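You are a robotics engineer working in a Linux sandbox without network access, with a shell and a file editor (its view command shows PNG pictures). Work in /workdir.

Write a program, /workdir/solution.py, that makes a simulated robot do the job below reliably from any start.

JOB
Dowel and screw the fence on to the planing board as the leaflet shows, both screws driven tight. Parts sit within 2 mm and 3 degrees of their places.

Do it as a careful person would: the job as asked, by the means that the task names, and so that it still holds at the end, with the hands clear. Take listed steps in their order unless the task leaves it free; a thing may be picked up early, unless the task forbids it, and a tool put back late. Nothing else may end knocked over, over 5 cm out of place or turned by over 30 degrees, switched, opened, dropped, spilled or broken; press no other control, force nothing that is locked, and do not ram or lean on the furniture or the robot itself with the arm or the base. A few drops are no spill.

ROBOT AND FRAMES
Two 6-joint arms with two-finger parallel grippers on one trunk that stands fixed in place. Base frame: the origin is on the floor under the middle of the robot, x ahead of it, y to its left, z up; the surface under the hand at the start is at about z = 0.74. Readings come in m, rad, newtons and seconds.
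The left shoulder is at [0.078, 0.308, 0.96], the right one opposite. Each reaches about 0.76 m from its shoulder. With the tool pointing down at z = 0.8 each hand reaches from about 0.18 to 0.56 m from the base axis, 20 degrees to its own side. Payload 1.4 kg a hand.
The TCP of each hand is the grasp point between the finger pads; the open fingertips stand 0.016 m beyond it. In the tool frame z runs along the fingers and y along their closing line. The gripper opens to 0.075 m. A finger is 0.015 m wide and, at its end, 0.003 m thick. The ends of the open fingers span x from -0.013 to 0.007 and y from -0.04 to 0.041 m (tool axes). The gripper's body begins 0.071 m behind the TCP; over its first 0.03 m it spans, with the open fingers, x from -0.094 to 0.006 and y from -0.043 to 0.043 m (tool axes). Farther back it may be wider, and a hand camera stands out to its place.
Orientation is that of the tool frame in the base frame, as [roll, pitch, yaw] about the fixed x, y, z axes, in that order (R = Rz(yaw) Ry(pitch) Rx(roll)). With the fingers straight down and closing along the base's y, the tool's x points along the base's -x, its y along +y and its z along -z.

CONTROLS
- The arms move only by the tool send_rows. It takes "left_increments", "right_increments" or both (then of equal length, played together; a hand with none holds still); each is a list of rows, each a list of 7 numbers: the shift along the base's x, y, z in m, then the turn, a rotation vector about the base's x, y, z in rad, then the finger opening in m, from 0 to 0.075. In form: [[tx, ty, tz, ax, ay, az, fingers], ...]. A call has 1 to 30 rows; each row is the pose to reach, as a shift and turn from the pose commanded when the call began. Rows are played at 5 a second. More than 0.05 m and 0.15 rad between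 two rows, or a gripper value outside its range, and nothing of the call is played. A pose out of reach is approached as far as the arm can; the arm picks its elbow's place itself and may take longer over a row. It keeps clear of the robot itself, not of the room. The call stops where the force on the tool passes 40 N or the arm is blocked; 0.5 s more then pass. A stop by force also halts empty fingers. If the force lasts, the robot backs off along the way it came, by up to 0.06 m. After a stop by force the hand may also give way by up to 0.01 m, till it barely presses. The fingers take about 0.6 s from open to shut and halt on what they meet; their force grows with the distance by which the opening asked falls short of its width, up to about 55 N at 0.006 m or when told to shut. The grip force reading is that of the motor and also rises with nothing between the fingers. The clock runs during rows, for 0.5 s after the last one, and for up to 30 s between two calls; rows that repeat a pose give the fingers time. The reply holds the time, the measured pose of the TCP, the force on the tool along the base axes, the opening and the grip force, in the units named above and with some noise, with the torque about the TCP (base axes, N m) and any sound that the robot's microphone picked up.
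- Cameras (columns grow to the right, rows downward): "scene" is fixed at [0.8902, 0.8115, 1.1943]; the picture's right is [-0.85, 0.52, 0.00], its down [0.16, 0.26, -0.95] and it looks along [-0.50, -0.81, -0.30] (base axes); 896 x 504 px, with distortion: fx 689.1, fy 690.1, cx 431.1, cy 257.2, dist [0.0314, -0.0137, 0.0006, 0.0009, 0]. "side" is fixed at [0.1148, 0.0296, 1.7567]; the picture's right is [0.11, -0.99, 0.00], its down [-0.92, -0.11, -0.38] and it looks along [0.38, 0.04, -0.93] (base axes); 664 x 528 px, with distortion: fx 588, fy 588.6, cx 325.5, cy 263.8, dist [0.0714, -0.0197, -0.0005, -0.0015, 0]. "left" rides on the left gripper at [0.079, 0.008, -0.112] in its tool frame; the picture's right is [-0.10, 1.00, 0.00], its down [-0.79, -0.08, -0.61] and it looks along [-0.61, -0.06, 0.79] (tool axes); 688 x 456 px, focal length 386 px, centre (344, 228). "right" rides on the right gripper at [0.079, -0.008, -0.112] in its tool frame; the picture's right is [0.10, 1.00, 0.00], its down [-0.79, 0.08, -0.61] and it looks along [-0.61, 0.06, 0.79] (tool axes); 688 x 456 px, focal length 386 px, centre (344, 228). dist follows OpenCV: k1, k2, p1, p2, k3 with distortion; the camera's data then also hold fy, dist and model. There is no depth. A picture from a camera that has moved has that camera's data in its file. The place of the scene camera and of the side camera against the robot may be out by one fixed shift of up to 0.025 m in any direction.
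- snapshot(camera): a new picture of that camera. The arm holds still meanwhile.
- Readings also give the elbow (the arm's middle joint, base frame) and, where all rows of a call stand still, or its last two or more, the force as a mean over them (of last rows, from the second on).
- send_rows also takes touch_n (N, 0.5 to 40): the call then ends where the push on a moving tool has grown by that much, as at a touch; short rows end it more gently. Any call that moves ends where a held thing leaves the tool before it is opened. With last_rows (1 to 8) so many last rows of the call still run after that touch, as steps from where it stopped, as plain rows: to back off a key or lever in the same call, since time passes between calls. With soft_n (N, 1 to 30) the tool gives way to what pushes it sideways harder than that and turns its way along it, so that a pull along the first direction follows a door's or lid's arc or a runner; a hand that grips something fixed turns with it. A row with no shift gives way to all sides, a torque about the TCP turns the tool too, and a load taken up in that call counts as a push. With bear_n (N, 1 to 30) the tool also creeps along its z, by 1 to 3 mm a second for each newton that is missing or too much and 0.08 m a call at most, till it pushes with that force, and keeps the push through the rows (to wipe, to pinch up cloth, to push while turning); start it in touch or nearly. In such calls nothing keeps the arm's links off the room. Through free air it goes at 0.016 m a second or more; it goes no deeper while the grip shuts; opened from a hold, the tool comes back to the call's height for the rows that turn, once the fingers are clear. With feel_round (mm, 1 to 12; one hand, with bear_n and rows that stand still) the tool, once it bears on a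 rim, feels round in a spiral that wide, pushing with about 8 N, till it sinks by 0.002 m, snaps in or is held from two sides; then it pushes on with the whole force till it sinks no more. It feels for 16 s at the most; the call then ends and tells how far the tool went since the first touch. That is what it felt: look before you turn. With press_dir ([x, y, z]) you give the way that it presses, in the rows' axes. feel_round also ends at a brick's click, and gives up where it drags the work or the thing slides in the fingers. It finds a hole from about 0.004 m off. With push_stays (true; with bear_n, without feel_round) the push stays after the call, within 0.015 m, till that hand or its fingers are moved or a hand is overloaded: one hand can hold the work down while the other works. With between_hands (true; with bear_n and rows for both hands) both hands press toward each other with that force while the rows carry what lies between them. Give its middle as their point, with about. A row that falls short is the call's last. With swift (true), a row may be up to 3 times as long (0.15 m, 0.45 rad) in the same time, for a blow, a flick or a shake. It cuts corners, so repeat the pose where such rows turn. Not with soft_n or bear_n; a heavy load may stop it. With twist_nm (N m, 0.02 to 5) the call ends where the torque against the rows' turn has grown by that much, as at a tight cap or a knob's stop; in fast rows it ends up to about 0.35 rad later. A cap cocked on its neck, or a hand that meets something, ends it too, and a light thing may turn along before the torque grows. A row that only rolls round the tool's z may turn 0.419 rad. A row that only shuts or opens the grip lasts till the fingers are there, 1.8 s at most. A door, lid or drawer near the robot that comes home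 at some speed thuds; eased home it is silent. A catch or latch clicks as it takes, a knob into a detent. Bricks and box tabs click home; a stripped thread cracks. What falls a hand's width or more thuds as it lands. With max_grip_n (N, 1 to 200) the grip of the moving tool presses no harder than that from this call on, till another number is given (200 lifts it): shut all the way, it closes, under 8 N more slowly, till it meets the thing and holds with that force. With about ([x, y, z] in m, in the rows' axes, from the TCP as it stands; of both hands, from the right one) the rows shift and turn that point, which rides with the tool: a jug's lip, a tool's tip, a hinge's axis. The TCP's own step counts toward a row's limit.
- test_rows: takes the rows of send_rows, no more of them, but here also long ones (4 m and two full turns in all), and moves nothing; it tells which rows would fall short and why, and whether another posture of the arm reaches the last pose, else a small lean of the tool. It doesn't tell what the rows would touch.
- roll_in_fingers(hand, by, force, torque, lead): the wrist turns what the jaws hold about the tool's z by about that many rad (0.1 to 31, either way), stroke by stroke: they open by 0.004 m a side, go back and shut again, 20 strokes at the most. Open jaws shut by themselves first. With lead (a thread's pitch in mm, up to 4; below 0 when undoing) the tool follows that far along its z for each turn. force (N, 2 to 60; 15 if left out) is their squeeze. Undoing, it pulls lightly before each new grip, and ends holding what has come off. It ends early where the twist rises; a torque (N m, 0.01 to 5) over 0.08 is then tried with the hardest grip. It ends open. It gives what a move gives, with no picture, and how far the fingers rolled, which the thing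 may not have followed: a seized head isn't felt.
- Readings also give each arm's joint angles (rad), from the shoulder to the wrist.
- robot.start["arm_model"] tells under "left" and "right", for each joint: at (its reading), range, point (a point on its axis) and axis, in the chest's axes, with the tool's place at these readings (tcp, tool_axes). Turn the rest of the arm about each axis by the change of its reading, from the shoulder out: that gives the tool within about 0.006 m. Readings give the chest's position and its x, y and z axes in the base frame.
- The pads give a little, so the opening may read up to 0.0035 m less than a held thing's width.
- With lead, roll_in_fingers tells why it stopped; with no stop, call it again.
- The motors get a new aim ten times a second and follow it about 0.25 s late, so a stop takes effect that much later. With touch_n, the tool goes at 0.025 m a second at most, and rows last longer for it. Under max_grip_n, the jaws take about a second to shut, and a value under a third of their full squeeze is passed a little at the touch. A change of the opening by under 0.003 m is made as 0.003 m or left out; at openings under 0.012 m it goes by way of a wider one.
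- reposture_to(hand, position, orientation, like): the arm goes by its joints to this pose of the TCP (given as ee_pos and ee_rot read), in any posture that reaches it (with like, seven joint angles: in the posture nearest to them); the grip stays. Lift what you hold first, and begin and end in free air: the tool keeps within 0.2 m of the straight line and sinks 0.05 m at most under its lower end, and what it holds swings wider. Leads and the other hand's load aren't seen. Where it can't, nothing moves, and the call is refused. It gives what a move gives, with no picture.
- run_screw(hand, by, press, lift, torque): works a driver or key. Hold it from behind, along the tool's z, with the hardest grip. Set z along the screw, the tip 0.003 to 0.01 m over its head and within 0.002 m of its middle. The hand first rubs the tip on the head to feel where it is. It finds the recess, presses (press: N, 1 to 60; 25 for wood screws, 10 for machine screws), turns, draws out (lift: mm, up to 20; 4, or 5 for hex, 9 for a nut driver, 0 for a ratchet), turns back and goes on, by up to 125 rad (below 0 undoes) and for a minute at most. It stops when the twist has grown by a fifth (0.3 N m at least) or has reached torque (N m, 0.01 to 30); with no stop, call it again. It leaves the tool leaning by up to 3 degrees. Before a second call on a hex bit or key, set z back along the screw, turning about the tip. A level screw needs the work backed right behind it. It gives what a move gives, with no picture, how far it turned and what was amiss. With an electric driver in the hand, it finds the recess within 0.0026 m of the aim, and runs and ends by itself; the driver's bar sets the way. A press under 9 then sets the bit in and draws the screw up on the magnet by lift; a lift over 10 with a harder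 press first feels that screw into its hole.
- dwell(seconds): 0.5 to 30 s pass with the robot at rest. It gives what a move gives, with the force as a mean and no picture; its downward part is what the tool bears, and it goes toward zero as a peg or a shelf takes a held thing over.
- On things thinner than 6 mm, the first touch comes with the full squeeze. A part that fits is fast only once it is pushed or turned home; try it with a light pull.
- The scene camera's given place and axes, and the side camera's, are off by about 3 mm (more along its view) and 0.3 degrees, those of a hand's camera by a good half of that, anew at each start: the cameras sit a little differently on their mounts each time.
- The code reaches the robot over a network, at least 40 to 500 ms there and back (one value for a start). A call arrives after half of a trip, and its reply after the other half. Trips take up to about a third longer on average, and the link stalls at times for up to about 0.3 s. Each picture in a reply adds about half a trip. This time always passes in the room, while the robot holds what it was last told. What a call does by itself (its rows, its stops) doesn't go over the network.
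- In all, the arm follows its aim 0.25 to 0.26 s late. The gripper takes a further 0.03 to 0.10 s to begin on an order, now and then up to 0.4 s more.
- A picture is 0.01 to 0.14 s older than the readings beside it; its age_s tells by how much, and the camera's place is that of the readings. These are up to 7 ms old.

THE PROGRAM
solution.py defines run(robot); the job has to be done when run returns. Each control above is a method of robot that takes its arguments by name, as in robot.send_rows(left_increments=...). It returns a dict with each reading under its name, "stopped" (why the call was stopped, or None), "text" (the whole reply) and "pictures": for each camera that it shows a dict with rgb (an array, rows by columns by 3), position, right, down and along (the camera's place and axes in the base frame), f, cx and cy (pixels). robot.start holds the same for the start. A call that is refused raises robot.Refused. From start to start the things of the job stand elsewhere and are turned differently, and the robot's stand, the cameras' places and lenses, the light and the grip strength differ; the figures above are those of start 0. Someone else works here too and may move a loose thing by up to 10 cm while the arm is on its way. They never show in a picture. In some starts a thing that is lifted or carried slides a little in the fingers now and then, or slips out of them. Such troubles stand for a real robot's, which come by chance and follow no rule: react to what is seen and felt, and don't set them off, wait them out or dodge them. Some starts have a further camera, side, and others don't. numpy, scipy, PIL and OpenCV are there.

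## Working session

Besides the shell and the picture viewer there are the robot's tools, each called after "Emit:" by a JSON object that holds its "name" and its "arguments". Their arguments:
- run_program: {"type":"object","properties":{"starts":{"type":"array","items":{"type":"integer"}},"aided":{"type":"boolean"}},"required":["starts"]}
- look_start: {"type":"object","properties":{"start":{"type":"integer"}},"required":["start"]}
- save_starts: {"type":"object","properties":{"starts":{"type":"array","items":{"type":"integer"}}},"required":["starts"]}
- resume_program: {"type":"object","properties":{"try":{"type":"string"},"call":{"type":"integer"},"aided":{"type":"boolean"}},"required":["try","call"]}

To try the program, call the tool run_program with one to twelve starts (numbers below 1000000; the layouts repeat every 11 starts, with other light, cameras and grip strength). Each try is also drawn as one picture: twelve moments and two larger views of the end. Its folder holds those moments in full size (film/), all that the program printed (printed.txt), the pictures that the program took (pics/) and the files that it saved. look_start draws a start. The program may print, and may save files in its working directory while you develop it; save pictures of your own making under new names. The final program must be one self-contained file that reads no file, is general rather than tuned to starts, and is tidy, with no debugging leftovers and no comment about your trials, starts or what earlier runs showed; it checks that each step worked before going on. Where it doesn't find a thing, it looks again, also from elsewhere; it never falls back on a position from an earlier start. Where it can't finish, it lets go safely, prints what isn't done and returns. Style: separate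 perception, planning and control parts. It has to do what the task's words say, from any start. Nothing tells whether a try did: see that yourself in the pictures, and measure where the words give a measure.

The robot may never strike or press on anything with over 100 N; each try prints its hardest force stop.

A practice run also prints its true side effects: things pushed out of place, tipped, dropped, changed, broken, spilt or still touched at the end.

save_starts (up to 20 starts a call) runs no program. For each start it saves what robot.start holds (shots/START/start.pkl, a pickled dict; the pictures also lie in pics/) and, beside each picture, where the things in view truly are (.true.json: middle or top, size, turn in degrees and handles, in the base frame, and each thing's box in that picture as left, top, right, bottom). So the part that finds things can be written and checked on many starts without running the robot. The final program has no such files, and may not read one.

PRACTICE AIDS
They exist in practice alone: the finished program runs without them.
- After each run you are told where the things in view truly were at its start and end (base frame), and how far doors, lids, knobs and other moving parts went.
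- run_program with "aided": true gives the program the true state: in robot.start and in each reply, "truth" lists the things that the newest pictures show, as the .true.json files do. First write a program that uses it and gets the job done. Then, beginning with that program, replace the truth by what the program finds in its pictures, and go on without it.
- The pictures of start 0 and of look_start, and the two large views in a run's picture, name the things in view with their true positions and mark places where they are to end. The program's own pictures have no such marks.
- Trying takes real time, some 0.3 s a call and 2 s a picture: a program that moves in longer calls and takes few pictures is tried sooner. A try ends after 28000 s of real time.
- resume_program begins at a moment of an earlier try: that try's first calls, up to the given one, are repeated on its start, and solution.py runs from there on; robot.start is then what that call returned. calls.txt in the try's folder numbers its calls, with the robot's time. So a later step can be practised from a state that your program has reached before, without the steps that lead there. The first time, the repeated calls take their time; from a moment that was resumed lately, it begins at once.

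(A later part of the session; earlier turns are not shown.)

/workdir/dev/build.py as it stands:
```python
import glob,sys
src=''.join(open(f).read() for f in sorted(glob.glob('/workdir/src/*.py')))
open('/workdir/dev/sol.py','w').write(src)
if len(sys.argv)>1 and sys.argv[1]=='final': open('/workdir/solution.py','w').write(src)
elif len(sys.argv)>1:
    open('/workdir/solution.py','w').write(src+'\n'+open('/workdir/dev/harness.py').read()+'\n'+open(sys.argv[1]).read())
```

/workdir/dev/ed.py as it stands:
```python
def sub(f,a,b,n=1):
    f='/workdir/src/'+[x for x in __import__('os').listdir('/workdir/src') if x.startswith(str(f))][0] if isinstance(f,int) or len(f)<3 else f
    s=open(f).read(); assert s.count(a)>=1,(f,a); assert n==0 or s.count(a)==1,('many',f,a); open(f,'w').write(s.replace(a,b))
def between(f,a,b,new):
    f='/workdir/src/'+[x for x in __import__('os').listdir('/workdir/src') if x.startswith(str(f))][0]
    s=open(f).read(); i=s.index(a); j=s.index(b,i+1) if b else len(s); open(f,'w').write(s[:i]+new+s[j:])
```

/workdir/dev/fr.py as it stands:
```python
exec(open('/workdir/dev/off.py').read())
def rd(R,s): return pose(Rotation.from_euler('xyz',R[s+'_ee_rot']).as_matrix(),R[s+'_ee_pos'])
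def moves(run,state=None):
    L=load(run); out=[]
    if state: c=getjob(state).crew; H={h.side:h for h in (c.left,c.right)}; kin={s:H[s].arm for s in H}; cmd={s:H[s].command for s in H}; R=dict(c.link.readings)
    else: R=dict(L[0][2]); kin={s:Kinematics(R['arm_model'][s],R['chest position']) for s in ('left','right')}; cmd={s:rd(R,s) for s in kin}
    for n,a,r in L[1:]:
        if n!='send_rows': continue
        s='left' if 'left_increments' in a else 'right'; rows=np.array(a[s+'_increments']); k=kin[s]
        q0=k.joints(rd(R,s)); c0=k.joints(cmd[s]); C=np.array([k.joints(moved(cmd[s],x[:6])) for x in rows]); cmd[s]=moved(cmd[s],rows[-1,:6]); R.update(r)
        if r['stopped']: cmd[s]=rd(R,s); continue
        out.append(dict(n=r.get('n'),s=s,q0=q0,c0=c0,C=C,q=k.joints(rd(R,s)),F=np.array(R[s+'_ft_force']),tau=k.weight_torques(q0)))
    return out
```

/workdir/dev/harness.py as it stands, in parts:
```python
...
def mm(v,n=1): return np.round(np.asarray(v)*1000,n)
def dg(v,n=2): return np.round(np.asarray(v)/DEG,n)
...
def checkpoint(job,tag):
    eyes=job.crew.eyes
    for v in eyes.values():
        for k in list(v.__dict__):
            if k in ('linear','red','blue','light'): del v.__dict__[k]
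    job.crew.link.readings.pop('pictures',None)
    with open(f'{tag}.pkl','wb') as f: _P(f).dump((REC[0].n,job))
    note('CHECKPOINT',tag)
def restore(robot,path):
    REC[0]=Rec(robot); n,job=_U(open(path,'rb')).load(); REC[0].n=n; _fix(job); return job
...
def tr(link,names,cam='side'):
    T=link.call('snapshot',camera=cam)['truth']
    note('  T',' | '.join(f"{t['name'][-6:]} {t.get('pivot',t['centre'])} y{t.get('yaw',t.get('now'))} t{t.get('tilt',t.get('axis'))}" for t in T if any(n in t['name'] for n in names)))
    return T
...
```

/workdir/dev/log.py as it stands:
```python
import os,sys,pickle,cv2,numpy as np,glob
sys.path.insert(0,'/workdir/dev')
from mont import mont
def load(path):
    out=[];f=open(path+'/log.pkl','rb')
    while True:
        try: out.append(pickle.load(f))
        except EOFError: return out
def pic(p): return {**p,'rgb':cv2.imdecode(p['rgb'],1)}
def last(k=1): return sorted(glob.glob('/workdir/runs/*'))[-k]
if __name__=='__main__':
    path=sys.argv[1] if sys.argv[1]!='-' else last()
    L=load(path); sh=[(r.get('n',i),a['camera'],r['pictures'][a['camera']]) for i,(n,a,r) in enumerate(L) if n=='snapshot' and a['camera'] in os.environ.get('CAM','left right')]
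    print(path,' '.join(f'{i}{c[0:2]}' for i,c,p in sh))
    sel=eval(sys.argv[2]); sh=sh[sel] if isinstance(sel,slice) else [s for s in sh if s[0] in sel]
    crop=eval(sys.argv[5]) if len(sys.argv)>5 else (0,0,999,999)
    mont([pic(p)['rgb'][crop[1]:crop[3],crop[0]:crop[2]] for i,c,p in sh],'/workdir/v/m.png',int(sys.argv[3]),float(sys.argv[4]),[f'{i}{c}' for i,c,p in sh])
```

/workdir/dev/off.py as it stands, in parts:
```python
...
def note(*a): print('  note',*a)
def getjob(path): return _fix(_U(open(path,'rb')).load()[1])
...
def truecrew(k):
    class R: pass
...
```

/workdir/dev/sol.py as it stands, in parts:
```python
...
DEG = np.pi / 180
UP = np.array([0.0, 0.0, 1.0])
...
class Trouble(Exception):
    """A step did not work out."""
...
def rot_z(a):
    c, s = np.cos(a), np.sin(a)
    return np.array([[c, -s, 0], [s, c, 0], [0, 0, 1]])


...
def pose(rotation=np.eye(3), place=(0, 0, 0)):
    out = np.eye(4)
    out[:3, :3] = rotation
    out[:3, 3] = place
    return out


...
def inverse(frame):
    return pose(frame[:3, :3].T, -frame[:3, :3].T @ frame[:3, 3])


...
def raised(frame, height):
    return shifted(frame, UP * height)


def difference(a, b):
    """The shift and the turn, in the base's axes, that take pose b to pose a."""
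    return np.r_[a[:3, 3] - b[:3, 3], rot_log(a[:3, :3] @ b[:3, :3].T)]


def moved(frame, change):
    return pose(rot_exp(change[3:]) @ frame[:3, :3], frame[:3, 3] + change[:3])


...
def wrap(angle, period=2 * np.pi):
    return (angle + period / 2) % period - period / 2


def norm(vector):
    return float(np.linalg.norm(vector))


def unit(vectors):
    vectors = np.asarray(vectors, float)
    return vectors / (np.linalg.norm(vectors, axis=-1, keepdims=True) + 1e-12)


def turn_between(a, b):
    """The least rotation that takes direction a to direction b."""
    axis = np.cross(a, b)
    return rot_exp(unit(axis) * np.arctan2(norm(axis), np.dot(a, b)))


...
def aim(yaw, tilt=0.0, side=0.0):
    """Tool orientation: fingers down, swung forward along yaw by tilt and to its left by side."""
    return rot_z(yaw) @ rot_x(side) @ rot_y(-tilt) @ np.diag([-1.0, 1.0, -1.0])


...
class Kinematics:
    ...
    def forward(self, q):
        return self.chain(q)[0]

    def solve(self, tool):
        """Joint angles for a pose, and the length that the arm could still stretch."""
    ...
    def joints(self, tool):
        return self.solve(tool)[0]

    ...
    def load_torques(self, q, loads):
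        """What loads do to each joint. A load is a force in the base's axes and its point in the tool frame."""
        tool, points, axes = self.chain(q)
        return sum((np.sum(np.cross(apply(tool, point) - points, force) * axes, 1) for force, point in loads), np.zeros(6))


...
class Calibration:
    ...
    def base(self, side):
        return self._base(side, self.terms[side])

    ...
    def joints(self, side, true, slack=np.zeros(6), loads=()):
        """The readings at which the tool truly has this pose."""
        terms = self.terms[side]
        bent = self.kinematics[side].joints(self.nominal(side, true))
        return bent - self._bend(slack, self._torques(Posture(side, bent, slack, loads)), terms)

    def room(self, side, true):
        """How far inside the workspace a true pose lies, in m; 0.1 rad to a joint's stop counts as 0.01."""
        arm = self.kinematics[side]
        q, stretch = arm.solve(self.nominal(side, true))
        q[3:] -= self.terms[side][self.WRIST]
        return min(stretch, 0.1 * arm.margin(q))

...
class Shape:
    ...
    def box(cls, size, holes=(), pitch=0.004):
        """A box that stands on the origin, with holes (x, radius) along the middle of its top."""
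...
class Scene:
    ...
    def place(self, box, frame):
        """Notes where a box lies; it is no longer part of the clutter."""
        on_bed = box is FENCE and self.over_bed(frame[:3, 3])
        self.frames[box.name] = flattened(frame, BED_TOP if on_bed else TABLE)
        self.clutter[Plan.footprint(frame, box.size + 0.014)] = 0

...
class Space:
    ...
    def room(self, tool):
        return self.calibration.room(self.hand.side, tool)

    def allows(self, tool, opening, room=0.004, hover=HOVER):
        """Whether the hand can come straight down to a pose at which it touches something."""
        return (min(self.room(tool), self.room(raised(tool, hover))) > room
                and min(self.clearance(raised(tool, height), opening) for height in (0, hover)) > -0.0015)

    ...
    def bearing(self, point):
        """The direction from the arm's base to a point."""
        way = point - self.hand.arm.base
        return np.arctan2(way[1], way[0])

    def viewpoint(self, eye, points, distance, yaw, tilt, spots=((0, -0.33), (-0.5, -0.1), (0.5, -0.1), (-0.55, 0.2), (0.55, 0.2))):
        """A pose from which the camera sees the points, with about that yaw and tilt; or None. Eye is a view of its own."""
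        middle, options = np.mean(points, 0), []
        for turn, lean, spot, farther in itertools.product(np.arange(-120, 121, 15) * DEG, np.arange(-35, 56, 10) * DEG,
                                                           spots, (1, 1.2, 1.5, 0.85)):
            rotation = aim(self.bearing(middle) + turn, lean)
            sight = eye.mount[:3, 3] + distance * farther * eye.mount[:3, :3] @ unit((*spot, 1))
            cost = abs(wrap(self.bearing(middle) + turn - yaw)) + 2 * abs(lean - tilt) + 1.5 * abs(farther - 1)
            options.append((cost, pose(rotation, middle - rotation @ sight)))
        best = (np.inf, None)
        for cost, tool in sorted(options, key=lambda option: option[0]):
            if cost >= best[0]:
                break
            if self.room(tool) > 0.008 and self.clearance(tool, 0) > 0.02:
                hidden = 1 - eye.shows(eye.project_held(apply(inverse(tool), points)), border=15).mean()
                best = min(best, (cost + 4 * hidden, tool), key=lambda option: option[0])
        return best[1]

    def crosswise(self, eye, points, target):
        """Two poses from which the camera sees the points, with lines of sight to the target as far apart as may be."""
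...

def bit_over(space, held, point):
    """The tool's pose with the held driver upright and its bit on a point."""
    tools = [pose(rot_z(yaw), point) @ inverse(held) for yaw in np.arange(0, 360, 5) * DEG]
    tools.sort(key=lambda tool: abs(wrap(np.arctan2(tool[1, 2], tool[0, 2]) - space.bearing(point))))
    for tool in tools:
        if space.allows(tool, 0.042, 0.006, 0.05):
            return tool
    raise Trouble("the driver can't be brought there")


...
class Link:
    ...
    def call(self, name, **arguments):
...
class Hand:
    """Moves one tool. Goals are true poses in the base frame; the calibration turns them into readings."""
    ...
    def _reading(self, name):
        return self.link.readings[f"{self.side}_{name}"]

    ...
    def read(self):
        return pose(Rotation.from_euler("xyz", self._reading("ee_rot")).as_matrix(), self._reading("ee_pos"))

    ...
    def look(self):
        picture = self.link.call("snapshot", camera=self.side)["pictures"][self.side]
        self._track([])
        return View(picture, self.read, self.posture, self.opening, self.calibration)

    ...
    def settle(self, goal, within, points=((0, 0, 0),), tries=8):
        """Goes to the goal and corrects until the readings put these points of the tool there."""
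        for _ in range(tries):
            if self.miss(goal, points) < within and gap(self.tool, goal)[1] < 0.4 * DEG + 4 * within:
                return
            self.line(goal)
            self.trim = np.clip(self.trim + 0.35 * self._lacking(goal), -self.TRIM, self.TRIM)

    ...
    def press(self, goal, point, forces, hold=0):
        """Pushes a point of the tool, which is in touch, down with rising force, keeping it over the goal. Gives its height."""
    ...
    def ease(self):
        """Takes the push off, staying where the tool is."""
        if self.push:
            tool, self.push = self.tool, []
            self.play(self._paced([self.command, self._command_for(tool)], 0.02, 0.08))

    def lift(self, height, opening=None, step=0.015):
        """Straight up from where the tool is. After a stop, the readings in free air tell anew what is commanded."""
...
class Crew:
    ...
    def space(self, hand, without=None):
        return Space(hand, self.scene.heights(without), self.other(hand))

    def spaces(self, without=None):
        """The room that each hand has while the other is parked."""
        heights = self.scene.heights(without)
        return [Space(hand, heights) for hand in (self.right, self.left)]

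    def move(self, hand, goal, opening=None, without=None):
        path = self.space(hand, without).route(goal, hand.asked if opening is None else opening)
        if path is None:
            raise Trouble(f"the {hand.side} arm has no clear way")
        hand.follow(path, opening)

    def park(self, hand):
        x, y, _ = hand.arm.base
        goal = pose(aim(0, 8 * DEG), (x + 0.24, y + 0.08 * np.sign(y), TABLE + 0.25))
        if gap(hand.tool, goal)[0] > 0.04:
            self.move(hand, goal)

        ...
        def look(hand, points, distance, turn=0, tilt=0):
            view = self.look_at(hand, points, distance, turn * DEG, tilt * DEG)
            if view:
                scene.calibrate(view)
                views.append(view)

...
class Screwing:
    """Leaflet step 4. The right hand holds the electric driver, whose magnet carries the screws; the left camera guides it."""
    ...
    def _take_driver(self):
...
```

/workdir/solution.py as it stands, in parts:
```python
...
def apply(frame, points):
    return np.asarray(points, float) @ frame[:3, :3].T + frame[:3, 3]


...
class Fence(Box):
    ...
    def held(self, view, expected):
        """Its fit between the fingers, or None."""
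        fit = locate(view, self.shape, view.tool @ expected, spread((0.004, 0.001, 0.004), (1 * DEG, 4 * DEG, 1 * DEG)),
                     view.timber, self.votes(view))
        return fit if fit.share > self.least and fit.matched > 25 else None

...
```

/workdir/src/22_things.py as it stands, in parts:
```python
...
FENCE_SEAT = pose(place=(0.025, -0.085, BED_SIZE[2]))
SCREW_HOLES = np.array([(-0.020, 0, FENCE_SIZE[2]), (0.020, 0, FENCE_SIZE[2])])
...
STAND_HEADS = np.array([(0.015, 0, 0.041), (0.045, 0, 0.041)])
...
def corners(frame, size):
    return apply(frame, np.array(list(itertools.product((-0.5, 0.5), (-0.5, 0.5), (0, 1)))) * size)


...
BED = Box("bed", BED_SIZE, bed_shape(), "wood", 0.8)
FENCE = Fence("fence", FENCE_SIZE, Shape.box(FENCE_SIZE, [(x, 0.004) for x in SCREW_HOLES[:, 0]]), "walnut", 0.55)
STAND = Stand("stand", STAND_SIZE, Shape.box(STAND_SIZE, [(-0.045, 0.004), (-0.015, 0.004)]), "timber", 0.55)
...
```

```bash
cd /workdir; cat > /tmp/a.py <<'E'
exec(open('/workdir/dev/off.py').read())
crew=truecrew(0); h=crew.right; arm=h.arm
print(arm.base,arm.shoulder,arm.upper,arm.fore,arm.wrist,arm.hand,dg(arm.low),dg(arm.high))
job=getjob('runs/038_start0/inhole.pkl'); H=job.crew.right
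L=load('runs/038_start0')
cmd=H.command
def rd(R,s): return pose(Rotation.from_euler('xyz',R[s+'_ee_rot']).as_matrix(),R[s+'_ee_pos'])
for n,a,r in L[1:]:
    if r['n']>433 and n=='send_rows' and 'right_increments' in a:
        rows=np.array(a['right_increments']); c=moved(cmd,rows[-1,:6]); R=rd(r,'right')
        print(r['n'],len(rows),mm(difference(c,R)[:3]),dg(difference(c,R)[3:]),dg(arm.joints(c)-arm.joints(R),1),r['right_ft_force'],r['stopped']); cmd=c
K=Hand.STIFFNESS
for tgt in [(.461,-.266),(.53,-.2),(.45,-.07)]:
  for tilt in (35,45,62,75,90):
    out=[]
    for rel in range(-90,91,15):
        b=np.arctan2(tgt[1]-arm.base[1],tgt[0]-arm.base[0])
        T=pose(aim(b+rel*DEG,tilt*DEG),(tgt[0],tgt[1],.784+.159)); T2=raised(T,.05)
        q,s=arm.solve(T); room=min(crew.calibration.room('right',T),crew.calibration.room('right',T2))
        if room<0.004: out.append('    --    '); continue
        dq=arm.load_torques(q,[(UP,np.zeros(3))])/K
        d=difference(arm.forward(q-dq*20),T)
        out.append(f'{norm(d[:3])*1000:4.0f}/{norm(d[3:])/DEG:2.0f}/{np.abs(dq*20).max()/DEG:2.0f}')
    print(tgt,tilt,' '.join(out))
E
python3 /tmp/a.py; grep -h "blocked" runs/*/notes.txt | cut -c1-200 | head -20
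```

```text
[ 0.0598 -0.3     0.9598] 0.020009241663810455 0.2640284296519546 [0.245 0.06 ] 0.07405162857916425 [0.0441 0.     0.1662] [-148.  -88.    2.  -88.  -88. -118.] [173. 118. 175.  88.  88. 118.]
434 2 [12.3  0.3 27.2] [ 0.36 -5.53 -0.43] [ 0.1 -1.  -1.1 -3.4 -0.5  0.1] [2.6, 0.8, -2.9] None
435 6 [11.1  1.4 21.6] [ 0.22 -4.75 -0.01] [ 0.2 -0.7 -0.7 -3.3 -0.2 -0.1] [-0.5, -1.0, -2.7] None
436 3 [10.9  0.8 21.2] [ 0.57 -4.89 -0.02] [-0.1 -0.8 -0.4 -3.7  0.1  0.1] [-1.3, -0.7, -2.6] None
437 2 [10.6  0.6 20.2] [ 0.14 -4.7  -0.21] [ 0.1 -0.7 -0.4 -3.6 -0.4 -0.1] [-0.1, 0.3, -2.8] None
438 3 [ 9.4  1.9 18. ] [ 0.58 -4.15 -0.37] [ 0.3 -0.6 -0.4 -3.2 -0.5  0.5] [-0.2, -0.8, -1.2] None
439 4 [-2.1 -0.9 -0.8] [-0.04  0.47  0.  ] [-0.1 -0.3  0.1  0.7  0.1 -0.1] [0.1, -0.2, -4.8] None
440 7 [-16.6  -1.4 -23. ] [-0.66  5.56  0.01] [ 0.1  0.3  1.   4.3 -0.2 -0.1] [2.4, 1.4, -0.2] None
442 7 [-32.7  -3.6 -42.8] [-1.28 10.46 -0.18] [ 0.1  0.8  1.9  7.7 -0.5 -0.2] [1.9, 0.3, 1.6] None
444 7 [-49.1  -5.1 -60. ] [-1.85 15.09 -0.36] [ 0.2  1.5  2.8 10.9 -0.8 -0.2] [4.2, 0.9, 3.0] None
446 4 [-49.   -5.2 -59.6] [-1.96 15.09 -0.27] [ 0.2  1.5  2.7 11.  -0.8 -0.3] [3.7, 0.5, 3.0] None
448 6 [-63.2  -7.7 -74.6] [-2.53 19.21 -0.58] [ 0.2  2.   3.4 14.  -1.2 -0.3] [-0.1, -1.5, 0.6] stopped in row 6 (right hand): the arm was blocked; the commanded pose is now the measured one
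(0.461, -0.266) 35     --       66/13/ 7   76/16/ 6   87/18/ 8   97/20/10  104/22/11  107/22/12  104/22/11   97/20/10   87/18/ 8   76/16/ 6   66/13/ 7     --    
(0.461, -0.266) 45     --       72/14/10   84/18/ 9  100/21/10  116/24/13  128/26/15  132/27/16  128/26/15  116/24/13  100/21/10   84/18/ 9   72/14/10     --    
(0.461, -0.266) 62     --       82/16/14   94/20/13  113/25/13  138/29/18  159/32/21  168/33/22  159/32/21  138/29/18  113/25/13   94/20/13   82/16/14     --    
(0.461, -0.266) 75     --         --       96/22/15  110/26/15  141/31/20  172/35/24  185/37/25  172/35/24  141/31/20  110/26/15   96/22/15     --         --    
(0.461, -0.266) 90     --         --       63/19/10   90/25/16  128/31/21  167/36/26  184/38/28  167/36/26  128/31/21   90/25/16   63/19/10     --         --    
(0.53, -0.2) 35     --         --       89/17/ 7  100/20/ 8  109/22/10  116/23/11  118/23/12  116/23/11  109/22/10  100/20/ 8   89/17/ 7     --         --    
(0.53, -0.2) 45     --         --       99/19/ 9  114/23/10  129/25/13  140/27/15  144/28/16  140/27/15  129/25/13  114/23/10   99/19/ 9     --         --    
(0.53, -0.2) 62     --         --      112/22/12  131/27/14  154/31/18  173/33/21  181/34/22  173/33/21  154/31/18  131/27/14  112/22/12     --         --    
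(0.53, -0.2) 75     --         --      114/24/13  132/28/16  161/33/21  188/36/24  199/38/25  188/36/24  161/33/21  132/28/16  114/24/13     --         --    
(0.53, -0.2) 90     --         --       89/22/12  118/28/17  155/33/22  189/38/26  204/39/28  189/38/26  155/33/22  118/28/17   89/22/12     --         --    
(0.45, -0.07) 35     --         --       84/16/ 6   95/19/ 8  105/21/10  112/22/11  114/23/12  112/22/11  105/21/10   95/19/ 8   84/16/ 6     --         --    
(0.45, -0.07) 45     --       82/15/10   94/19/ 9  109/22/10  124/25/13  135/27/15  139/28/16  135/27/15  124/25/13  109/22/10   94/19/ 9   82/15/10     --    
(0.45, -0.07) 62     --       93/17/14  105/22/13  124/26/13  148/30/18  168/33/21  176/34/22  168/33/21  148/30/18  124/26/13  105/22/13   93/17/14     --    
(0.45, -0.07) 75     --         --      107/23/14  124/27/15  154/32/20  182/36/24  193/37/25  182/36/24  154/32/20  124/27/15  107/23/14     --         --    
(0.45, -0.07) 90     --         --       80/21/11  108/27/17  146/32/22  181/37/26  196/39/28  181/37/26  146/32/22  108/27/17   80/21/11     --         --    
<run_path>.Trouble: the right arm's move was cut short (stopped in row 4 (right hand): the arm was blocked (hand on something outside); the commanded pose is now the measured one)
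145 32 [-2.4, -0.9, 1.3] (stopped in row 2 (right hand): the arm was blocked (hand on something outside); the 
157 30 [0.2, -0.2, 0.3] (stopped in row 5 (right hand): the arm was blocked (hand on something outside); the 
172 34 [-0.1, 0.5, 0.7] (stopped in row 7 (right hand): the arm was blocked (hand on something outside); the 
217 shove cut ['stops so far: 1', 'stopped in row 6 (right hand): the arm was blocked (hand on something outside); the commanded pose is now the measured one']
234 shove cut ['stops so far: 2', 'stopped in row 6 (right hand): the arm was blocked (hand on something outside); the commanded pose is now the measured one']
287 shove cut ['stops so far: 1', 'stopped in row 6 (right hand): the arm was blocked (hand on something outside); the commanded pose is now the measured one']
302 shove cut ['stops so far: 2', 'stopped in row 6 (right hand): the arm was blocked (hand on something outside); the commanded pose is now the measured one']
495 shove cut ['stops so far: 1', 'stopped in row 6 (right hand): the arm was blocked (hand on something outside); the commanded pose is now the measured one']
509 shove cut ['stops so far: 3', 'stopped in row 4 (right hand): the arm was blocked (hand on something outside); the commanded pose is now the measured one'] [-0.3, 0.8, 3.8]
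538 shove cut ['stops so far: 5, the hardest at 41 N', 'stopped in row 5 (right hand): the arm was blocked (hand on something outside); the commanded pose is now the measured one'] [0.4, -0.3, 3.6]
<run_path>.Trouble: the right arm's move was cut short (stopped in row 6 (right hand): the arm was blocked; the commanded pose is now the measured one)
```

```bash
cd /workdir; cat > /tmp/a.py <<'E'
exec(open('/workdir/dev/off.py').read())
job=getjob('runs/038_start0/driver.pkl'); H=job.crew.right; arm=H.arm
L=load('runs/038_start0')
cmd=H.command
def rd(R,s): return pose(Rotation.from_euler('xyz',R[s+'_ee_rot']).as_matrix(),R[s+'_ee_pos'])
for n,a,r in L[1:]:
    if 394<r['n']<434 and n=='send_rows' and 'right_increments' in a:
        rows=np.array(a['right_increments']); c=moved(cmd,rows[-1,:6]); R=rd(r,'right')
        print(r['n'],len(rows),r['clock'],mm(apply(R,H.held[:3,3])),dg(arm.joints(R),1),dg(arm.joints(c)-arm.joints(R),2),r['right_ft_force'],r['right_grip_width'],r['right_grasp_force']); cmd=c
E
python3 /tmp/a.py; grep -l "hand.weight\|driver" runs/*/solution.py | head -30; ls dev
```

```text
395 17 657.3 [444.5  92.6 820.9] [ 44.5  20.5 102.   -5.9  -0.1   3.5] [ 0.45 -0.59 -1.01 -3.78 -0.49  0.02] [1.9, 2.1, -1.9] 0.0418 55.2
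396 4 659.1 [442.9  95.6 801.9] [ 44.9  22.3 104.   -9.5  -0.5   3.6] [ 0.44 -0.82 -0.65 -3.69 -0.53  0.22] [0.5, -0.2, -2.5] 0.0418 55.3
403 3 674.6 [434.2  90.2 796.4] [ 45.1  21.1 106.7 -10.5  -0.4   3.8] [ 0.42 -1.82 -0.25 -4.34 -0.69  0.29] [1.5, 0.9, -3.0] 0.0418 55.2
404 1 675.8 [434.1  91.4 797.3] [ 45.4  20.8 107.3 -11.3  -1.1   4. ] [ 0.14 -1.61 -0.73 -3.71 -0.11  0.14] [1.2, 0.5, -2.6] 0.0418 55.3
405 6 677.9 [437.   89.8 791.6] [ 45.   21.4 107.9 -12.7  -0.4   3.4] [-0.07 -0.78 -0.42 -3.99  0.08  0.02] [0.3, 0.8, -1.5] 0.0418 55.5
406 3 679.5 [436.9  91.3 790.7] [ 45.1  21.5 108.2 -13.3  -0.7   3.9] [-0.05 -0.64 -0.54 -3.74 -0.24  0.28] [-0.3, -0.4, -2.8] 0.0418 54.3
407 4 681.3 [435.4  91.5 789.5] [ 45.3  21.5 108.3 -13.4  -0.8   3.7] [-0.12 -0.09 -0.14  0.57 -0.17 -0.03] [-2.9, -3.0, -0.4] 0.0418 54.8
410 4 684.3 [436.4  93.7 792.5] [ 45.4  21.4 108.1 -13.4  -1.    3.9] [-0.06 -1.18 -0.83 -3.74  0.18 -0.11] [2.0, 2.0, -3.4] 0.0418 54.9
411 3 685.8 [435.8  91.8 802.9] [ 45.   20.4 106.5 -10.4  -0.5   4. ] [-0.17 -1.82 -1.35 -2.7   0.17  0.03] [0.3, 0.7, -4.6] 0.0418 54.9
412 3 687.4 [437.8  89.1 822.5] [ 44.8  19.  103.6  -5.8  -0.3   3.4] [-0.01 -1.87 -0.95 -3.18 -0.07 -0.06] [-1.1, -0.9, -4.2] 0.0418 55.0
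413 3 688.9 [435.6  90.8 843.1] [ 45.   17.6 100.5  -1.4  -0.5   3.9] [ 0.16 -1.89 -0.8  -3.33 -0.53  0.3 ] [0.4, -0.5, -4.5] 0.0418 54.9
417 13 696.7 [ 471.1 -256.5  855.5] [  5.2 -10.4 127.1   0.5  -0.9   3.1] [ 0.05 -1.46 -0.17 -3.7  -0.24  0.05] [2.0, -0.1, -3.0] 0.0418 55.3
418 3 698.1 [ 470.7 -260.9  838.1] [  4.9  -9.5 130.4  -3.8  -1.3   2.8] [-0.09 -1.   -0.45 -3.48 -0.13 -0.21] [-1.2, 0.2, -0.7] 0.0418 55.0
419 2 699.4 [ 469.2 -255.8  838.9] [  5.2  -9.8 130.6  -3.6  -0.6   2.9] [ 0.14 -1.55 -0.51 -2.91 -0.    0.01] [3.4, 0.7, -2.2] 0.0418 55.2
425 4 712.1 [ 451.1 -261.   835.4] [  4.5 -14.  134.7  -3.6  -0.    2.6] [-0.03 -1.52 -0.46 -2.97 -0.1  -0.21] [1.2, 0.4, -2.6] 0.0418 54.7
426 1 713.4 [ 450.  -259.6  834.6] [  4.8 -14.  134.8  -3.5  -0.3   2.8] [ 0.25 -1.54 -0.48 -3.07 -0.67  0.17] [0.1, 0.4, -3.6] 0.0418 54.8
427 2 714.7 [ 450.1 -259.7  827.6] [  5.  -13.3 135.8  -5.1  -0.8   2.9] [ 0.11 -0.88 -0.08 -4.15 -0.3   0.07] [-0.5, -0.5, -1.8] 0.0418 54.8
428 2 716.1 [ 449.2 -261.3  816.4] [  4.6 -12.4 137.8  -7.8  -0.2   2.5] [-0.12 -1.07 -0.44 -3.75 -0.07  0.03] [-3.2, -0.8, -5.0] 0.0418 54.7
429 2 717.4 [ 450.7 -263.2  820.1] [  4.3 -12.8 137.4  -7.4  -0.3   2.6] [ 0.24 -1.55 -0.67 -3.65 -0.72  0.36] [-0.4, -0.4, -5.4] 0.0418 55.0
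430 3 719.0 [ 449.6 -261.   810.4] [  4.9 -12.  139.   -9.8  -0.8   2.7] [ 0.24 -0.78 -0.27 -4.09 -0.28  0.31] [1.3, -0.4, -1.6] 0.0418 55.0
431 1 720.0 [ 450.  -259.4  810.7] [  4.6 -12.  139.2 -10.   -0.1   2.8] [ 0.15 -0.72 -0.71 -3.9  -0.22  0.27] [-0.7, -0.2, -3.1] 0.0418 54.9
runs/021_start0/solution.py
runs/022_start0/solution.py
runs/023_start0/solution.py
runs/024_start0/solution.py
runs/025_start0/solution.py
runs/026_start0/solution.py
runs/027_start0/solution.py
runs/028_start0/solution.py
runs/029_start0/solution.py
runs/030_start0/solution.py
runs/031_start0/solution.py
runs/032_start0/solution.py
runs/033_start0/solution.py
runs/034_start0/solution.py
runs/035_start0/solution.py
runs/036_start0/solution.py
runs/037_start0/solution.py
runs/038_start0/solution.py
__pycache__
build.py
e1.py
e10.py
e11.py
e12.py
e13.py
e14.py
e2.py
e3.py
e4.py
e5.py
e6.py
e7.py
e8.py
e9.py
ed.py
fr.py
harness.py
kin.py
layouts.pkl
log.py
mont.py
off.py
sol.py
vis0.py
xp.py
```

```bash
cd /workdir; cat > /tmp/a.py <<'E'
exec(open('/workdir/dev/off.py').read())
job=getjob('runs/038_start0/driver.pkl'); H=job.crew.right; arm=H.arm
L=load('runs/038_start0')
cmd=H.command
def rd(R,s): return pose(Rotation.from_euler('xyz',R[s+'_ee_rot']).as_matrix(),R[s+'_ee_pos'])
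for n,a,r in L[1:]:
    if 394<r['n']<434 and 'right_ee_pos' in r:
        mv=n=='send_rows' and 'right_increments' in a
        if mv: rows=np.array(a['right_increments']); cmd=moved(cmd,rows[-1,:6])
        R=rd(r,'right'); q=arm.joints(R)
        print(r['n'],len(rows) if mv else ' ',r['clock'],mm(apply(R,H.held[:3,3])),dg(q,2),dg(arm.joints(cmd)-q+arm.load_torques(q,H.weight)/H.STIFFNESS,2))
E
python3 /tmp/a.py
```

```text
395 17 657.3 [444.5  92.6 820.9] [ 44.47  20.46 102.04  -5.9   -0.09   3.47] [ 0.45  0.62 -0.02 -0.2  -0.51 -0.02]
396 4 659.1 [442.9  95.6 801.9] [ 44.93  22.25 103.98  -9.45  -0.5    3.64] [ 0.44  0.39  0.33 -0.12 -0.54  0.18]
397   664.1 [442.5  95.2 801.3] [ 44.88  22.29 103.98  -9.38  -0.35   3.58] [ 0.49  0.35  0.32 -0.2  -0.7   0.24]
399   670.0 [442.3  95.3 801.1] [ 44.91  22.29 104.03  -9.42  -0.38   3.6 ] [ 0.46  0.35  0.28 -0.16 -0.67  0.23]
400   671.7 [442.3  95.3 801. ] [ 44.91  22.3  104.04  -9.45  -0.38   3.6 ] [ 0.46  0.34  0.26 -0.13 -0.67  0.23]
403 3 674.6 [434.2  90.2 796.4] [ 45.06  21.07 106.65 -10.51  -0.4    3.84] [ 0.42 -0.63  0.72 -0.79 -0.7   0.25]
404 1 675.8 [434.1  91.4 797.3] [ 45.4   20.76 107.28 -11.33  -1.07   3.98] [ 0.14 -0.42  0.24 -0.14 -0.11  0.1 ]
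405 6 677.9 [437.   89.8 791.6] [ 44.96  21.42 107.85 -12.65  -0.42   3.43] [-0.07  0.41  0.55 -0.41  0.07 -0.02]
406 3 679.5 [436.9  91.3 790.7] [ 45.06  21.48 108.22 -13.34  -0.72   3.86] [-0.05  0.55  0.43 -0.15 -0.25  0.24]
407 4 681.3 [435.4  91.5 789.5] [ 45.26  21.53 108.35 -13.38  -0.77   3.73] [-0.12  1.1   0.83  4.15 -0.17 -0.08]
410 4 684.3 [436.4  93.7 792.5] [ 45.42  21.39 108.13 -13.43  -1.03   3.85] [-0.06  0.02  0.14 -0.13  0.18 -0.15]
411 3 685.8 [435.8  91.8 802.9] [ 45.04  20.45 106.46 -10.35  -0.49   3.98] [-0.17 -0.63 -0.37  0.88  0.15 -0.02]
412 3 687.4 [437.8  89.1 822.5] [ 44.82  18.99 103.55  -5.8   -0.29   3.35] [-0.01 -0.68  0.05  0.39 -0.09 -0.1 ]
413 3 688.9 [435.6  90.8 843.1] [ 45.05  17.64 100.47  -1.36  -0.52   3.85] [ 0.16 -0.71  0.21  0.24 -0.55  0.26]
416   693.0 [435.7  90.8 843.3] [ 45.04  17.65 100.42  -1.31  -0.51   3.85] [ 0.17 -0.71  0.26  0.19 -0.55  0.26]
417 13 696.7 [ 471.1 -256.5  855.5] [  5.18 -10.35 127.08   0.48  -0.89   3.07] [ 0.05 -0.56  0.84 -0.15 -0.23  0.01]
418 3 698.1 [ 470.7 -260.9  838.1] [  4.94  -9.48 130.45  -3.78  -1.29   2.77] [-0.09 -0.1   0.54  0.07 -0.11 -0.24]
419 2 699.4 [ 469.2 -255.8  838.9] [  5.24  -9.81 130.59  -3.63  -0.64   2.91] [ 0.14 -0.66  0.49  0.65 -0.   -0.03]
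420   704.3 [ 468.7 -255.8  838.6] [  5.23  -9.77 130.53  -3.5   -0.63   2.92] [ 0.14 -0.69  0.54  0.51 -0.01 -0.04]
422   709.1 [ 468.6 -255.6  838.5] [  5.22  -9.78 130.57  -3.52  -0.52   2.86] [ 0.15 -0.68  0.51  0.54 -0.13  0.02]
425 4 712.1 [ 451.1 -261.   835.4] [  4.5  -13.98 134.7   -3.62  -0.04   2.59] [-0.03 -0.67  0.54  0.58 -0.11 -0.25]
426 1 713.4 [ 450.  -259.6  834.6] [  4.81 -14.   134.76  -3.5   -0.3    2.75] [ 0.25 -0.69  0.51  0.48 -0.68  0.14]
427 2 714.7 [ 450.1 -259.7  827.6] [  4.98 -13.31 135.83  -5.13  -0.77   2.95] [ 0.11 -0.03  0.91 -0.61 -0.3   0.04]
428 2 716.1 [ 449.2 -261.3  816.4] [  4.6  -12.42 137.76  -7.84  -0.2    2.54] [-0.12 -0.22  0.54 -0.22 -0.08 -0.  ]
429 2 717.4 [ 450.7 -263.2  820.1] [  4.34 -12.75 137.35  -7.38  -0.33   2.64] [ 0.24 -0.7   0.32 -0.1  -0.73  0.33]
430 3 719.0 [ 449.6 -261.   810.4] [  4.91 -11.95 139.04  -9.8   -0.81   2.75] [ 0.24  0.07  0.7  -0.54 -0.28  0.28]
431 1 720.0 [ 450.  -259.4  810.7] [  4.64 -11.98 139.15 -10.04  -0.06   2.85] [ 0.15  0.13  0.27 -0.35 -0.24  0.23]
```

```bash
cd /workdir; cat > /tmp/a.py <<'E'
exec(open('/workdir/dev/fr.py').read())
M=moves('runs/037_start0')
L=load('runs/037_start0'); first=min(r['n'] for n,a,r in L[1:] if r.get('stopped')); print(first)
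for m in M:
    if m['n']<first and m['s']=='right' and m['n']>58:
        dc=m['C'][-1]-m['c0']
        if np.abs(dc).max()<4*DEG: print(m['n'],len(m['C']),'dcmd',dg(dc),'dq',dg(m['q']-m['q0']),'lead',dg(m['C'][-1]-m['q']))
E
python3 /tmp/a.py | sed 's/  */ /g' | head -60
```

```text
208
59 4 dcmd [0. 0. 0. 0. 0. 0.] dq [-0.01 -0.13 -0.09 0.49 0.04 -0.05] lead [-0.08 0.09 0.29 2.64 0.46 -0.05]
60 2 dcmd [ 0.09 -0.15 -0.32 -2.73 -0.47 0.09] dq [ 0.17 -0.12 -0.11 0.31 -0.28 0.21] lead [-0.16 0.06 0.07 -0.41 0.28 -0.17]
65 3 dcmd [ 0.46 1.92 0.08 -2.22 0.22 0.56] dq [ 0.61 2.02 -0.05 -1.44 0.29 0.55] lead [ 0.18 0.54 -0.66 0.07 0.13 0.33]
67 2 dcmd [ 1.49 0.62 -1.52 2.16 0.37 1.69] dq [ 1.68 0.72 -1.51 1.59 0.05 1.8 ] lead [-0.02 0.44 -0.66 0.63 0.44 0.22]
68 7 dcmd [-0.64 2.49 0.92 -3.38 0.09 -0.5 ] dq [-0.21 1.35 0.1 -1.13 -0.39 -0.07] lead [-0.45 1.58 0.15 -1.62 0.93 -0.21]
69 2 dcmd [ 0.44 -0.84 -0.1 0.87 2.4 0.16] dq [ 0.19 0.09 -0.05 0.11 0.1 0.15] lead [-0.2 0.65 0.1 -0.86 3.22 -0.2 ]
70 2 dcmd [-0. 0.85 0.47 -1.1 3.08 0.14] dq [ 0.13 -0.11 0.18 -0.34 0.28 0.12] lead [-0.33 1.61 0.39 -1.62 6.02 -0.18]
72 2 dcmd [-0.09 -1.74 -0.56 2.14 -0.18 -0.06] dq [-0.17 -1.21 -0.57 1.92 0.04 -0.16] lead [ 0.05 -0.52 -0.2 0.27 0.01 0.07]
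73 3 dcmd [-2.22 -0.14 2.21 -3.6 1. -2.54] dq [-1.95 -0.37 2.17 -3.47 0.63 -2.41] lead [-0.22 -0.28 -0.17 0.14 0.39 -0.06]
74 2 dcmd [ 0.13 1.61 -0.54 -0.94 0.04 0.87] dq [-0.01 0.63 -0.52 -0.36 0.16 0.56] lead [-0.08 0.69 -0.19 -0.44 0.26 0.25]
75 1 dcmd [ 0.01 0.09 0.74 -0.15 -0.38 -0.76] dq [ 0.04 -0.06 0.34 -0.32 -0.41 -0.53] lead [-0.11 0.84 0.21 -0.27 0.29 0.02]
76 2 dcmd [ 0.04 0.2 0.05 -0.22 2.91 0.26] dq [-0.02 0.17 -0.19 0.01 0.35 0.32] lead [-0.04 0.86 0.46 -0.5 2.86 -0.04]
77 3 dcmd [-0.02 0.95 0.49 -1.09 3.11 0.34] dq [ 0.19 0.01 -0.04 -0.03 0.34 0.24] lead [-0.25 1.8 0.99 -1.55 5.63 0.06]
79 2 dcmd [-0.17 -1.81 -0.65 2.08 -0.06 -0.03] dq [-0.18 -1.25 -0.32 1.47 0.09 -0.05] lead [ 0.08 -0.28 -0.4 0.65 0.11 0.07]
80 2 dcmd [ 0.41 0.42 1.11 -1.13 0.5 -0.63] dq [ 0.29 0.11 0.38 -0.17 0.5 -0.32] lead [ 0.2 0.03 0.34 -0.3 0.11 -0.24]
82 1 dcmd [ 0.05 0.87 0.42 -0.87 -0.61 0.02] dq [ 0.05 0.42 0.94 -1.23 -0.26 -0.23] lead [ 0.19 0.48 -0.19 0.05 -0.24 0.01]
83 2 dcmd [ 0. -0.76 -0.74 0.7 -0.04 0.83] dq [ 0.01 0.04 -0.59 0.53 -0.13 0.49] lead [ 0.19 -0.32 -0.34 0.21 -0.15 0.35]
84 2 dcmd [ 0.03 1.55 0.81 -1.71 0.27 -0.4 ] dq [ 0.12 0.83 0.31 -1.23 -0.14 0.06] lead [ 0.1 0.39 0.16 -0.27 0.26 -0.11]
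85 2 dcmd [-0.15 0.49 0.1 -0.7 2.65 0.15] dq [ 0.08 0.21 -0.38 0.3 0.32 0.29] lead [-0.13 0.68 0.64 -1.27 2.59 -0.25]
86 3 dcmd [-0. 0.88 0.48 -0.9 3.11 0.03] dq [-0.05 0.13 0.23 -0.47 0.21 0.01] lead [-0.08 1.43 0.88 -1.71 5.49 -0.22]
87 3 dcmd [-0.05 1.14 0.51 -1.23 3.1 0.04] dq [ 0.05 0.03 0.25 -0.56 0.11 -0.1 ] lead [-0.18 2.53 1.14 -2.38 8.48 -0.09]
89 2 dcmd [0. 0. 0. 0. 0. 0.] dq [-0.09 -0.04 -0.07 0.06 -0.01 -0.1 ] lead [ 0.07 0.08 -0.09 -0.06 0.1 0.1 ]
90 4 dcmd [0. 0. 0. 0. 0. 0.] dq [ 0.13 0.12 -0.3 0.3 -0.09 0.17] lead [-0.06 -0.03 0.21 -0.36 0.19 -0.07]
94 3 dcmd [-0.48 1.79 1.21 -2.63 0.56 0.3 ] dq [-0.45 1.42 0.69 -2.13 0.47 0.46] lead [-0.19 0. 0.71 -0.78 0.34 0.13]
95 4 dcmd [ 0.07 0.87 0.78 -1.79 0.04 -0.84] dq [ 0.03 0.61 0.93 -1.88 -0.02 -0.42] lead [-0.14 0.26 0.56 -0.69 0.41 -0.3 ]
96 3 dcmd [ 0.38 0.45 0.26 -0.7 -0.74 0.8 ] dq [ 0.1 -0.07 0.27 -0.36 -0.14 0.26] lead [ 0.14 0.78 0.56 -1.03 -0.19 0.25]
97 1 dcmd [-0.1 0.1 0.08 1.14 0.22 -0.25] dq [-0.14 -0.07 0.03 0.04 0.15 -0.14] lead [ 0.18 0.94 0.61 0.07 -0.11 0.14]
98 3 dcmd [0. 0. 0. 0. 0. 0.] dq [-0.07 0.24 0.86 -1.57 0.05 -0.02] lead [ 0.25 0.7 -0.26 1.64 -0.16 0.15]
99 2 dcmd [-0.26 -0.85 0.32 -1.82 0.22 -0.2 ] dq [-0.02 -0.12 0.15 0.14 0.01 -0.02] lead [ 0.01 -0.03 -0.09 -0.32 0.04 -0.03]
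100 3 dcmd [-0.02 -1.98 -1. 2.91 0.05 -0.02] dq [-0.02 -1.71 -0.52 2. -0. -0.02] lead [ 0.01 -0.3 -0.57 0.6 0.1 -0.02]
102 2 dcmd [ 0.52 -0.38 -1.6 2.33 -0.13 0.23] dq [ 0.33 -0.45 -1.62 2.41 -0.06 0.27] lead [ 0.2 -0.23 -0.55 0.52 0.03 -0.06]
104 3 dcmd [ 0.06 2.09 1.43 -2.7 -0.11 0.03] dq [ 0.11 1.73 0.74 -1.9 0.03 0.01] lead [ 0.15 0.13 0.14 -0.29 -0.1 -0.03]
105 2 dcmd [-0.21 -0.79 -0.66 0.49 0.01 -0.02] dq [-0.3 -0.1 -0.37 0.36 0.14 -0.12] lead [ 0.24 -0.56 -0.14 -0.16 -0.23 0.08]
106 6 dcmd [-0.27 1.7 1.3 -2.2 -0.07 -0.12] dq [ 0.01 0.91 0.86 -1.87 -0.16 -0.05] lead [-0.03 0.24 0.3 -0.49 -0.14 0.01]
107 2 dcmd [ 0.06 0.53 0.29 -0.82 -0.07 -0.05] dq [-0.02 0.23 0.05 -0.28 0. -0.02] lead [ 0.05 0.54 0.54 -1.03 -0.22 -0.02]
108 3 dcmd [-0.02 0.2 0.1 -0.3 0. -0.02] dq [ 0.15 0.06 0.08 -0.13 -0.02 0.03] lead [-0.11 0.68 0.57 -1.19 -0.2 -0.07]
109 1 dcmd [0.12 0.1 0.09 1.12 0.17 0.02] dq [ 0.05 -0.16 0.24 -0.2 0.02 -0.06] lead [-0.04 0.94 0.41 0.12 -0.05 0.01]
110 3 dcmd [0. 0. 0. 0. 0. 0.] dq [-0.36 0.62 0. -0.23 0.34 -0.12] lead [ 0.32 0.33 0.41 0.36 -0.38 0.14]
111 1 dcmd [-0.32 -0.49 -0.46 -0.49 0.41 -0.19] dq [ 0.04 0.09 -0.3 0.33 -0.12 0.04] lead [-0.04 -0.25 0.24 -0.46 0.15 -0.1 ]
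112 3 dcmd [ 0.04 -1.78 -1.41 3.07 -0.08 0.04] dq [ 0.07 -1.58 -0.75 2.04 -0.03 0.07] lead [-0.07 -0.46 -0.42 0.56 0.1 -0.12]
114 2 dcmd [ 0.57 -1.63 -0.8 1.93 -0.67 0.39] dq [ 0.44 -1.25 -1.42 2.57 -0.44 0.1 ] lead [ 0.06 -0.83 0.2 -0.07 -0.13 0.17]
117 4 dcmd [-0.08 1.06 0.56 -1.61 0.09 -0.8 ] dq [ 0.05 0.84 0.77 -1.9 -0.05 -0.29] lead [-0.18 0.37 0.21 -0.23 0.35 -0.38]
118 4 dcmd [ 0.04 0.46 -0.16 -0.68 -0.62 0.77] dq [-0.18 0.07 -0.03 -0.11 0.07 0.16] lead [ 0.04 0.76 0.07 -0.81 -0.34 0.24]
119 2 dcmd [-0.09 0.06 0.47 1.18 0.29 -0.25] dq [ 0.05 -0.07 0.09 -0.08 -0.02 0.05] lead [-0.1 0.88 0.45 0.44 -0.04 -0.06]
120 3 dcmd [0. 0. 0. 0. 0. 0.] dq [ 0.02 0.06 -0. 0.05 0.05 -0.15] lead [-0.12 0.82 0.46 0.39 -0.08 0.09]
121 2 dcmd [ 0.08 -1.08 -0.37 -0.62 0.15 -0.15] dq [-0.04 -0.07 -0.07 0.03 -0.03 0.07] lead [-0. -0.19 0.16 -0.25 0.1 -0.14]
122 3 dcmd [-0.04 -1.95 -1.19 2.78 0.02 0.07] dq [-0.05 -1.73 -0.63 2.13 0.12 -0.05] lead [ 0.01 -0.41 -0.39 0.4 0. -0.02]
124 2 dcmd [-0.11 -1.28 -1.33 2.97 -0.47 -0.02] dq [-0.12 -1.48 -1.31 2.97 -0.14 -0.12] lead [ 0.02 -0.21 -0.41 0.39 -0.32 0.07]
127 4 dcmd [-0.35 1.14 0.52 -1.62 0.77 -0.3 ] dq [-0.26 0.8 0.39 -0.92 0.38 -0.03] lead [ 0. 0.83 0.38 -1.12 0.11 0.01]
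128 4 dcmd [-0.15 0.15 0.07 -0.22 -0.74 -0.02] dq [-0.03 0.03 -0.02 -0.01 -0.11 -0.03] lead [-0.12 0.96 0.47 -1.34 -0.52 0.01]
129 1 dcmd [ 0.05 0.03 0.06 1.22 0.36 -0.06] dq [ 0.06 -0.06 0.03 0.02 -0.02 0.06] lead [-0.13 1.04 0.5 -0.14 -0.14 -0.11]
130 2 dcmd [ 0.1 -1.08 -0.54 0.02 0.2 0.06] dq [ 0.06 -0.05 -0.14 0.41 0.14 -0.05] lead [-0.1 0. 0.09 -0.54 -0.08 -0.01]
134 4 dcmd [ 0.49 2.85 1.04 -3.27 0.76 -1.24] dq [ 0.43 2.52 1.37 -3.33 0.9 -1.46] lead [ 0.18 0.25 0.29 -0.21 -0.06 -0.17]
135 2 dcmd [-0.09 0.65 0.13 -0.79 -0.54 0.83] dq [-0.06 0.75 -0.18 -0.28 -0.2 0.36] lead [ 0.14 0.14 0.61 -0.73 -0.41 0.3 ]
136 4 dcmd [-0.01 1.01 0.24 -1.35 -0.03 -0.15] dq [-0.09 0.52 0.04 -0.69 -0.01 -0.03] lead [ 0.22 0.63 0.81 -1.39 -0.42 0.19]
137 1 dcmd [-0.22 -0.1 0.09 1.7 -0.08 -0.26] dq [-0.1 -0.07 0.09 0.05 0.01 0.08] lead [ 0.1 0.6 0.81 0.27 -0.52 -0.16]
138 4 dcmd [0. 0. 0. 0. 0. 0.] dq [ 0.01 -0.04 0.06 -0.03 -0.04 -0.08] lead [ 0.09 0.64 0.75 0.3 -0.47 -0.08]
139 2 dcmd [-0.07 -0.76 -0.7 -0.47 0.37 0.12] dq [ 0.15 -0.01 -0.18 0. 0.04 0.08] lead [-0.13 -0.12 0.22 -0.17 -0.15 -0.04]
143 6 dcmd [-0.07 2.93 0.59 -3.57 -0.07 -0.78] dq [ 0.15 2.54 0.56 -4.31 -0.63 -0.38] lead [-0.05 0.85 0.35 0.11 0.15 -0.24]
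```

```bash
cd /workdir; python3 - <<'E'
exec(open('/workdir/dev/ed.py').read())
between(30,'def bit_over',None,'''def bit_over(space, held, point, rating):
    """The tool's pose with the held driver upright and its bit on a point; of the ways round, the one rated lowest."""
    for tool in sorted((pose(rot_z(yaw), point) @ inverse(held) for yaw in np.arange(0, 360, 5) * DEG), key=rating):
        if space.allows(tool, 0.042, 0.01, 0.05):
            return tool
    raise Trouble("the driver can't be brought there")
''')
sub(30,'''    def viewpoint(self''','''    def turn(self, tool):
        """How far to the left of the arm's own direction the fingers point."""
        return wrap(np.arctan2(tool[1, 2], tool[0, 2]) - self.bearing(tool[:3, 3]))

    def viewpoint(self''')
E
cat > dev/e15.py <<'E'
def truth(self):
    T=self.crew.link.call('snapshot',camera='scene')['truth']
    return T,[t for t in T if 'shaft' in t['name']][0]
def truth_held(self):
    hand=self.hand; T,sh=truth(self); now=hand.tool@hand.held
    seen=pose(turn_between(now[:3,2],unit(sh['axis']))@now[:3,:3],sh['pivot'])
    note('held change',mm(seen[:3,3]-now[:3,3]),dg(difference(seen,now)[3:])); hand.held=inverse(hand.tool)@seen
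    return T
def upright(self,goal,point):
    R=turn_between(goal[:3,:3]@self.hand.held[:3,2],UP)@goal[:3,:3]
    return pose(R,point-R@self.bit)
def views2(self,target,box,above):
    crew,left=self.crew,self.crew.left
    pts=np.r_[corners(self.scene[box],box.size),target+np.outer(np.linspace(0,.08,8)+above-.01,UP)]
    for tool in crew.space(left).crosswise(crew.eyes['left'],pts,target):
        crew.move(left,tool,0); v=left.look(); note('view',mm(v.camera[:3,3]-target))
def report(self,tag,goal):
    hand=self.hand; T,sh=truth(self)
    sc=min([t for t in T if 'wood screw' in t['name']],key=lambda t:norm(np.subtract(t['centre'],sh['pivot'])))
    note(tag,mm(apply(hand.tool,self.bit)-apply(goal,self.bit)),dg(difference(hand.tool,goal)[3:],1),'F',hand._reading('ft_force'),hand._reading('moment'),'| shaft',sh['pivot'],sh['axis'][:2],sh['now'],'| screw',sc['centre'],sc['yaw'],sc['tilt'])
    return sh,sc
@guarded
def run(robot):
    job=restore(robot,'/workdir/runs/037_start0/fence.pkl'); crew=job.crew; scene=crew.scene; hand=crew.right; left=crew.left
    tr(crew.link,['fence','dowel'],'scene')
    scene.place(FENCE,scene[BED]@FENCE_SEAT); hand.adrift=True; hand.lift(.01)
    job.S=S=Screwing(crew); S._take_driver(); hand.look(); truth_held(S); checkpoint(job,'driver')
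    sp=crew.spaces()[0]
    head=apply(scene[STAND],STAND_HEADS[0]); goal=bit_over(sp,hand.held,head,lambda t:abs(sp.turn(t)-30*DEG))
    crew.move(hand,raised(goal,.03)); hand.settle(raised(goal,.015),.002,[S.bit]); hand.look()
    T=truth_held(S)
    sc=min([t for t in T if 'wood screw' in t['name']],key=lambda t:t['centre'][0]); head=np.array(sc['centre'])+UP*.018
    goal=upright(S,goal,head); hand.settle(raised(goal,.012),.002,[S.bit]); views2(S,head,STAND,.012); truth_held(S); goal=upright(S,goal,head)
    for k in range(4):
        hand.settle(raised(goal,.004),.0007,[S.bit]); report(S,'above',goal)
        hand.settle(raised(goal,-.002),.0007,[S.bit],tries=3); report(S,'down',goal)
        hand.press(goal,S.bit,[2]); report(S,'press',goal); left.look()
        hand.ease()
        for z in (.008,.02): hand.settle(raised(goal,z),.002,[S.bit],tries=2)
        sh,sc=report(S,'up',goal); left.look()
        if sc['centre'][2]>.77: break
    hand.settle(raised(goal,.05),.002,[S.bit],tries=2); left.look(); report(S,'out',goal); checkpoint(job,'screw')
    hand.cargo=np.r_[hand.cargo,apply(hand.held,[(0,0,-.034)])]
    mouth=apply(scene[FENCE],SCREW_HOLES[0]); goal=bit_over(sp,hand.held,mouth+UP*.034,lambda t:abs(sp.turn(t)-70*DEG)); note('turn',dg(sp.turn(goal)),dg(hand.arm.joints(goal)))
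    crew.park(left); crew.move(hand,raised(goal,.03)); hand.settle(raised(goal,.015),.002,[S.bit]); hand.look(); T=truth_held(S)
    fe=[t for t in T if 'fence' in t['name']][0]; m=np.array(fe['centre'])+UP*.011+rot_z(fe['yaw']*DEG)@[.02,0,0]; note(m,mouth)
    goal=upright(S,goal,m+UP*.034); hand.settle(raised(goal,.012),.002,[S.bit]); views2(S,m,FENCE,.012); truth_held(S); goal=upright(S,goal,m+UP*.034)
    hand.settle(raised(goal,.004),.0008,[S.bit]); report(S,'above',goal)
    for z in (-.004,-.012,-.02,-.026): hand.settle(raised(goal,z),.001,[S.bit],tries=2); report(S,z,goal)
    left.look(); job.goal=goal; checkpoint(job,'inhole')
    for F in (2,4,6,8,10,12,14,16,18,20,20,22,22,24,24):
        goal=upright(S,goal,apply(hand.tool,S.bit))
        hand.press(goal,S.bit,[F]); sh,sc=report(S,F,goal)
        if norm(np.subtract(sh['pivot'],sc['centre'])[:2])>.006: break
    left.look(); hand.lift(.03); left.look(); tr(crew.link,['shaft','wood screw','fence'],'scene'); checkpoint(job,'driven')
E
python3 dev/build.py dev/e15.py
```

```text
(no output)
```

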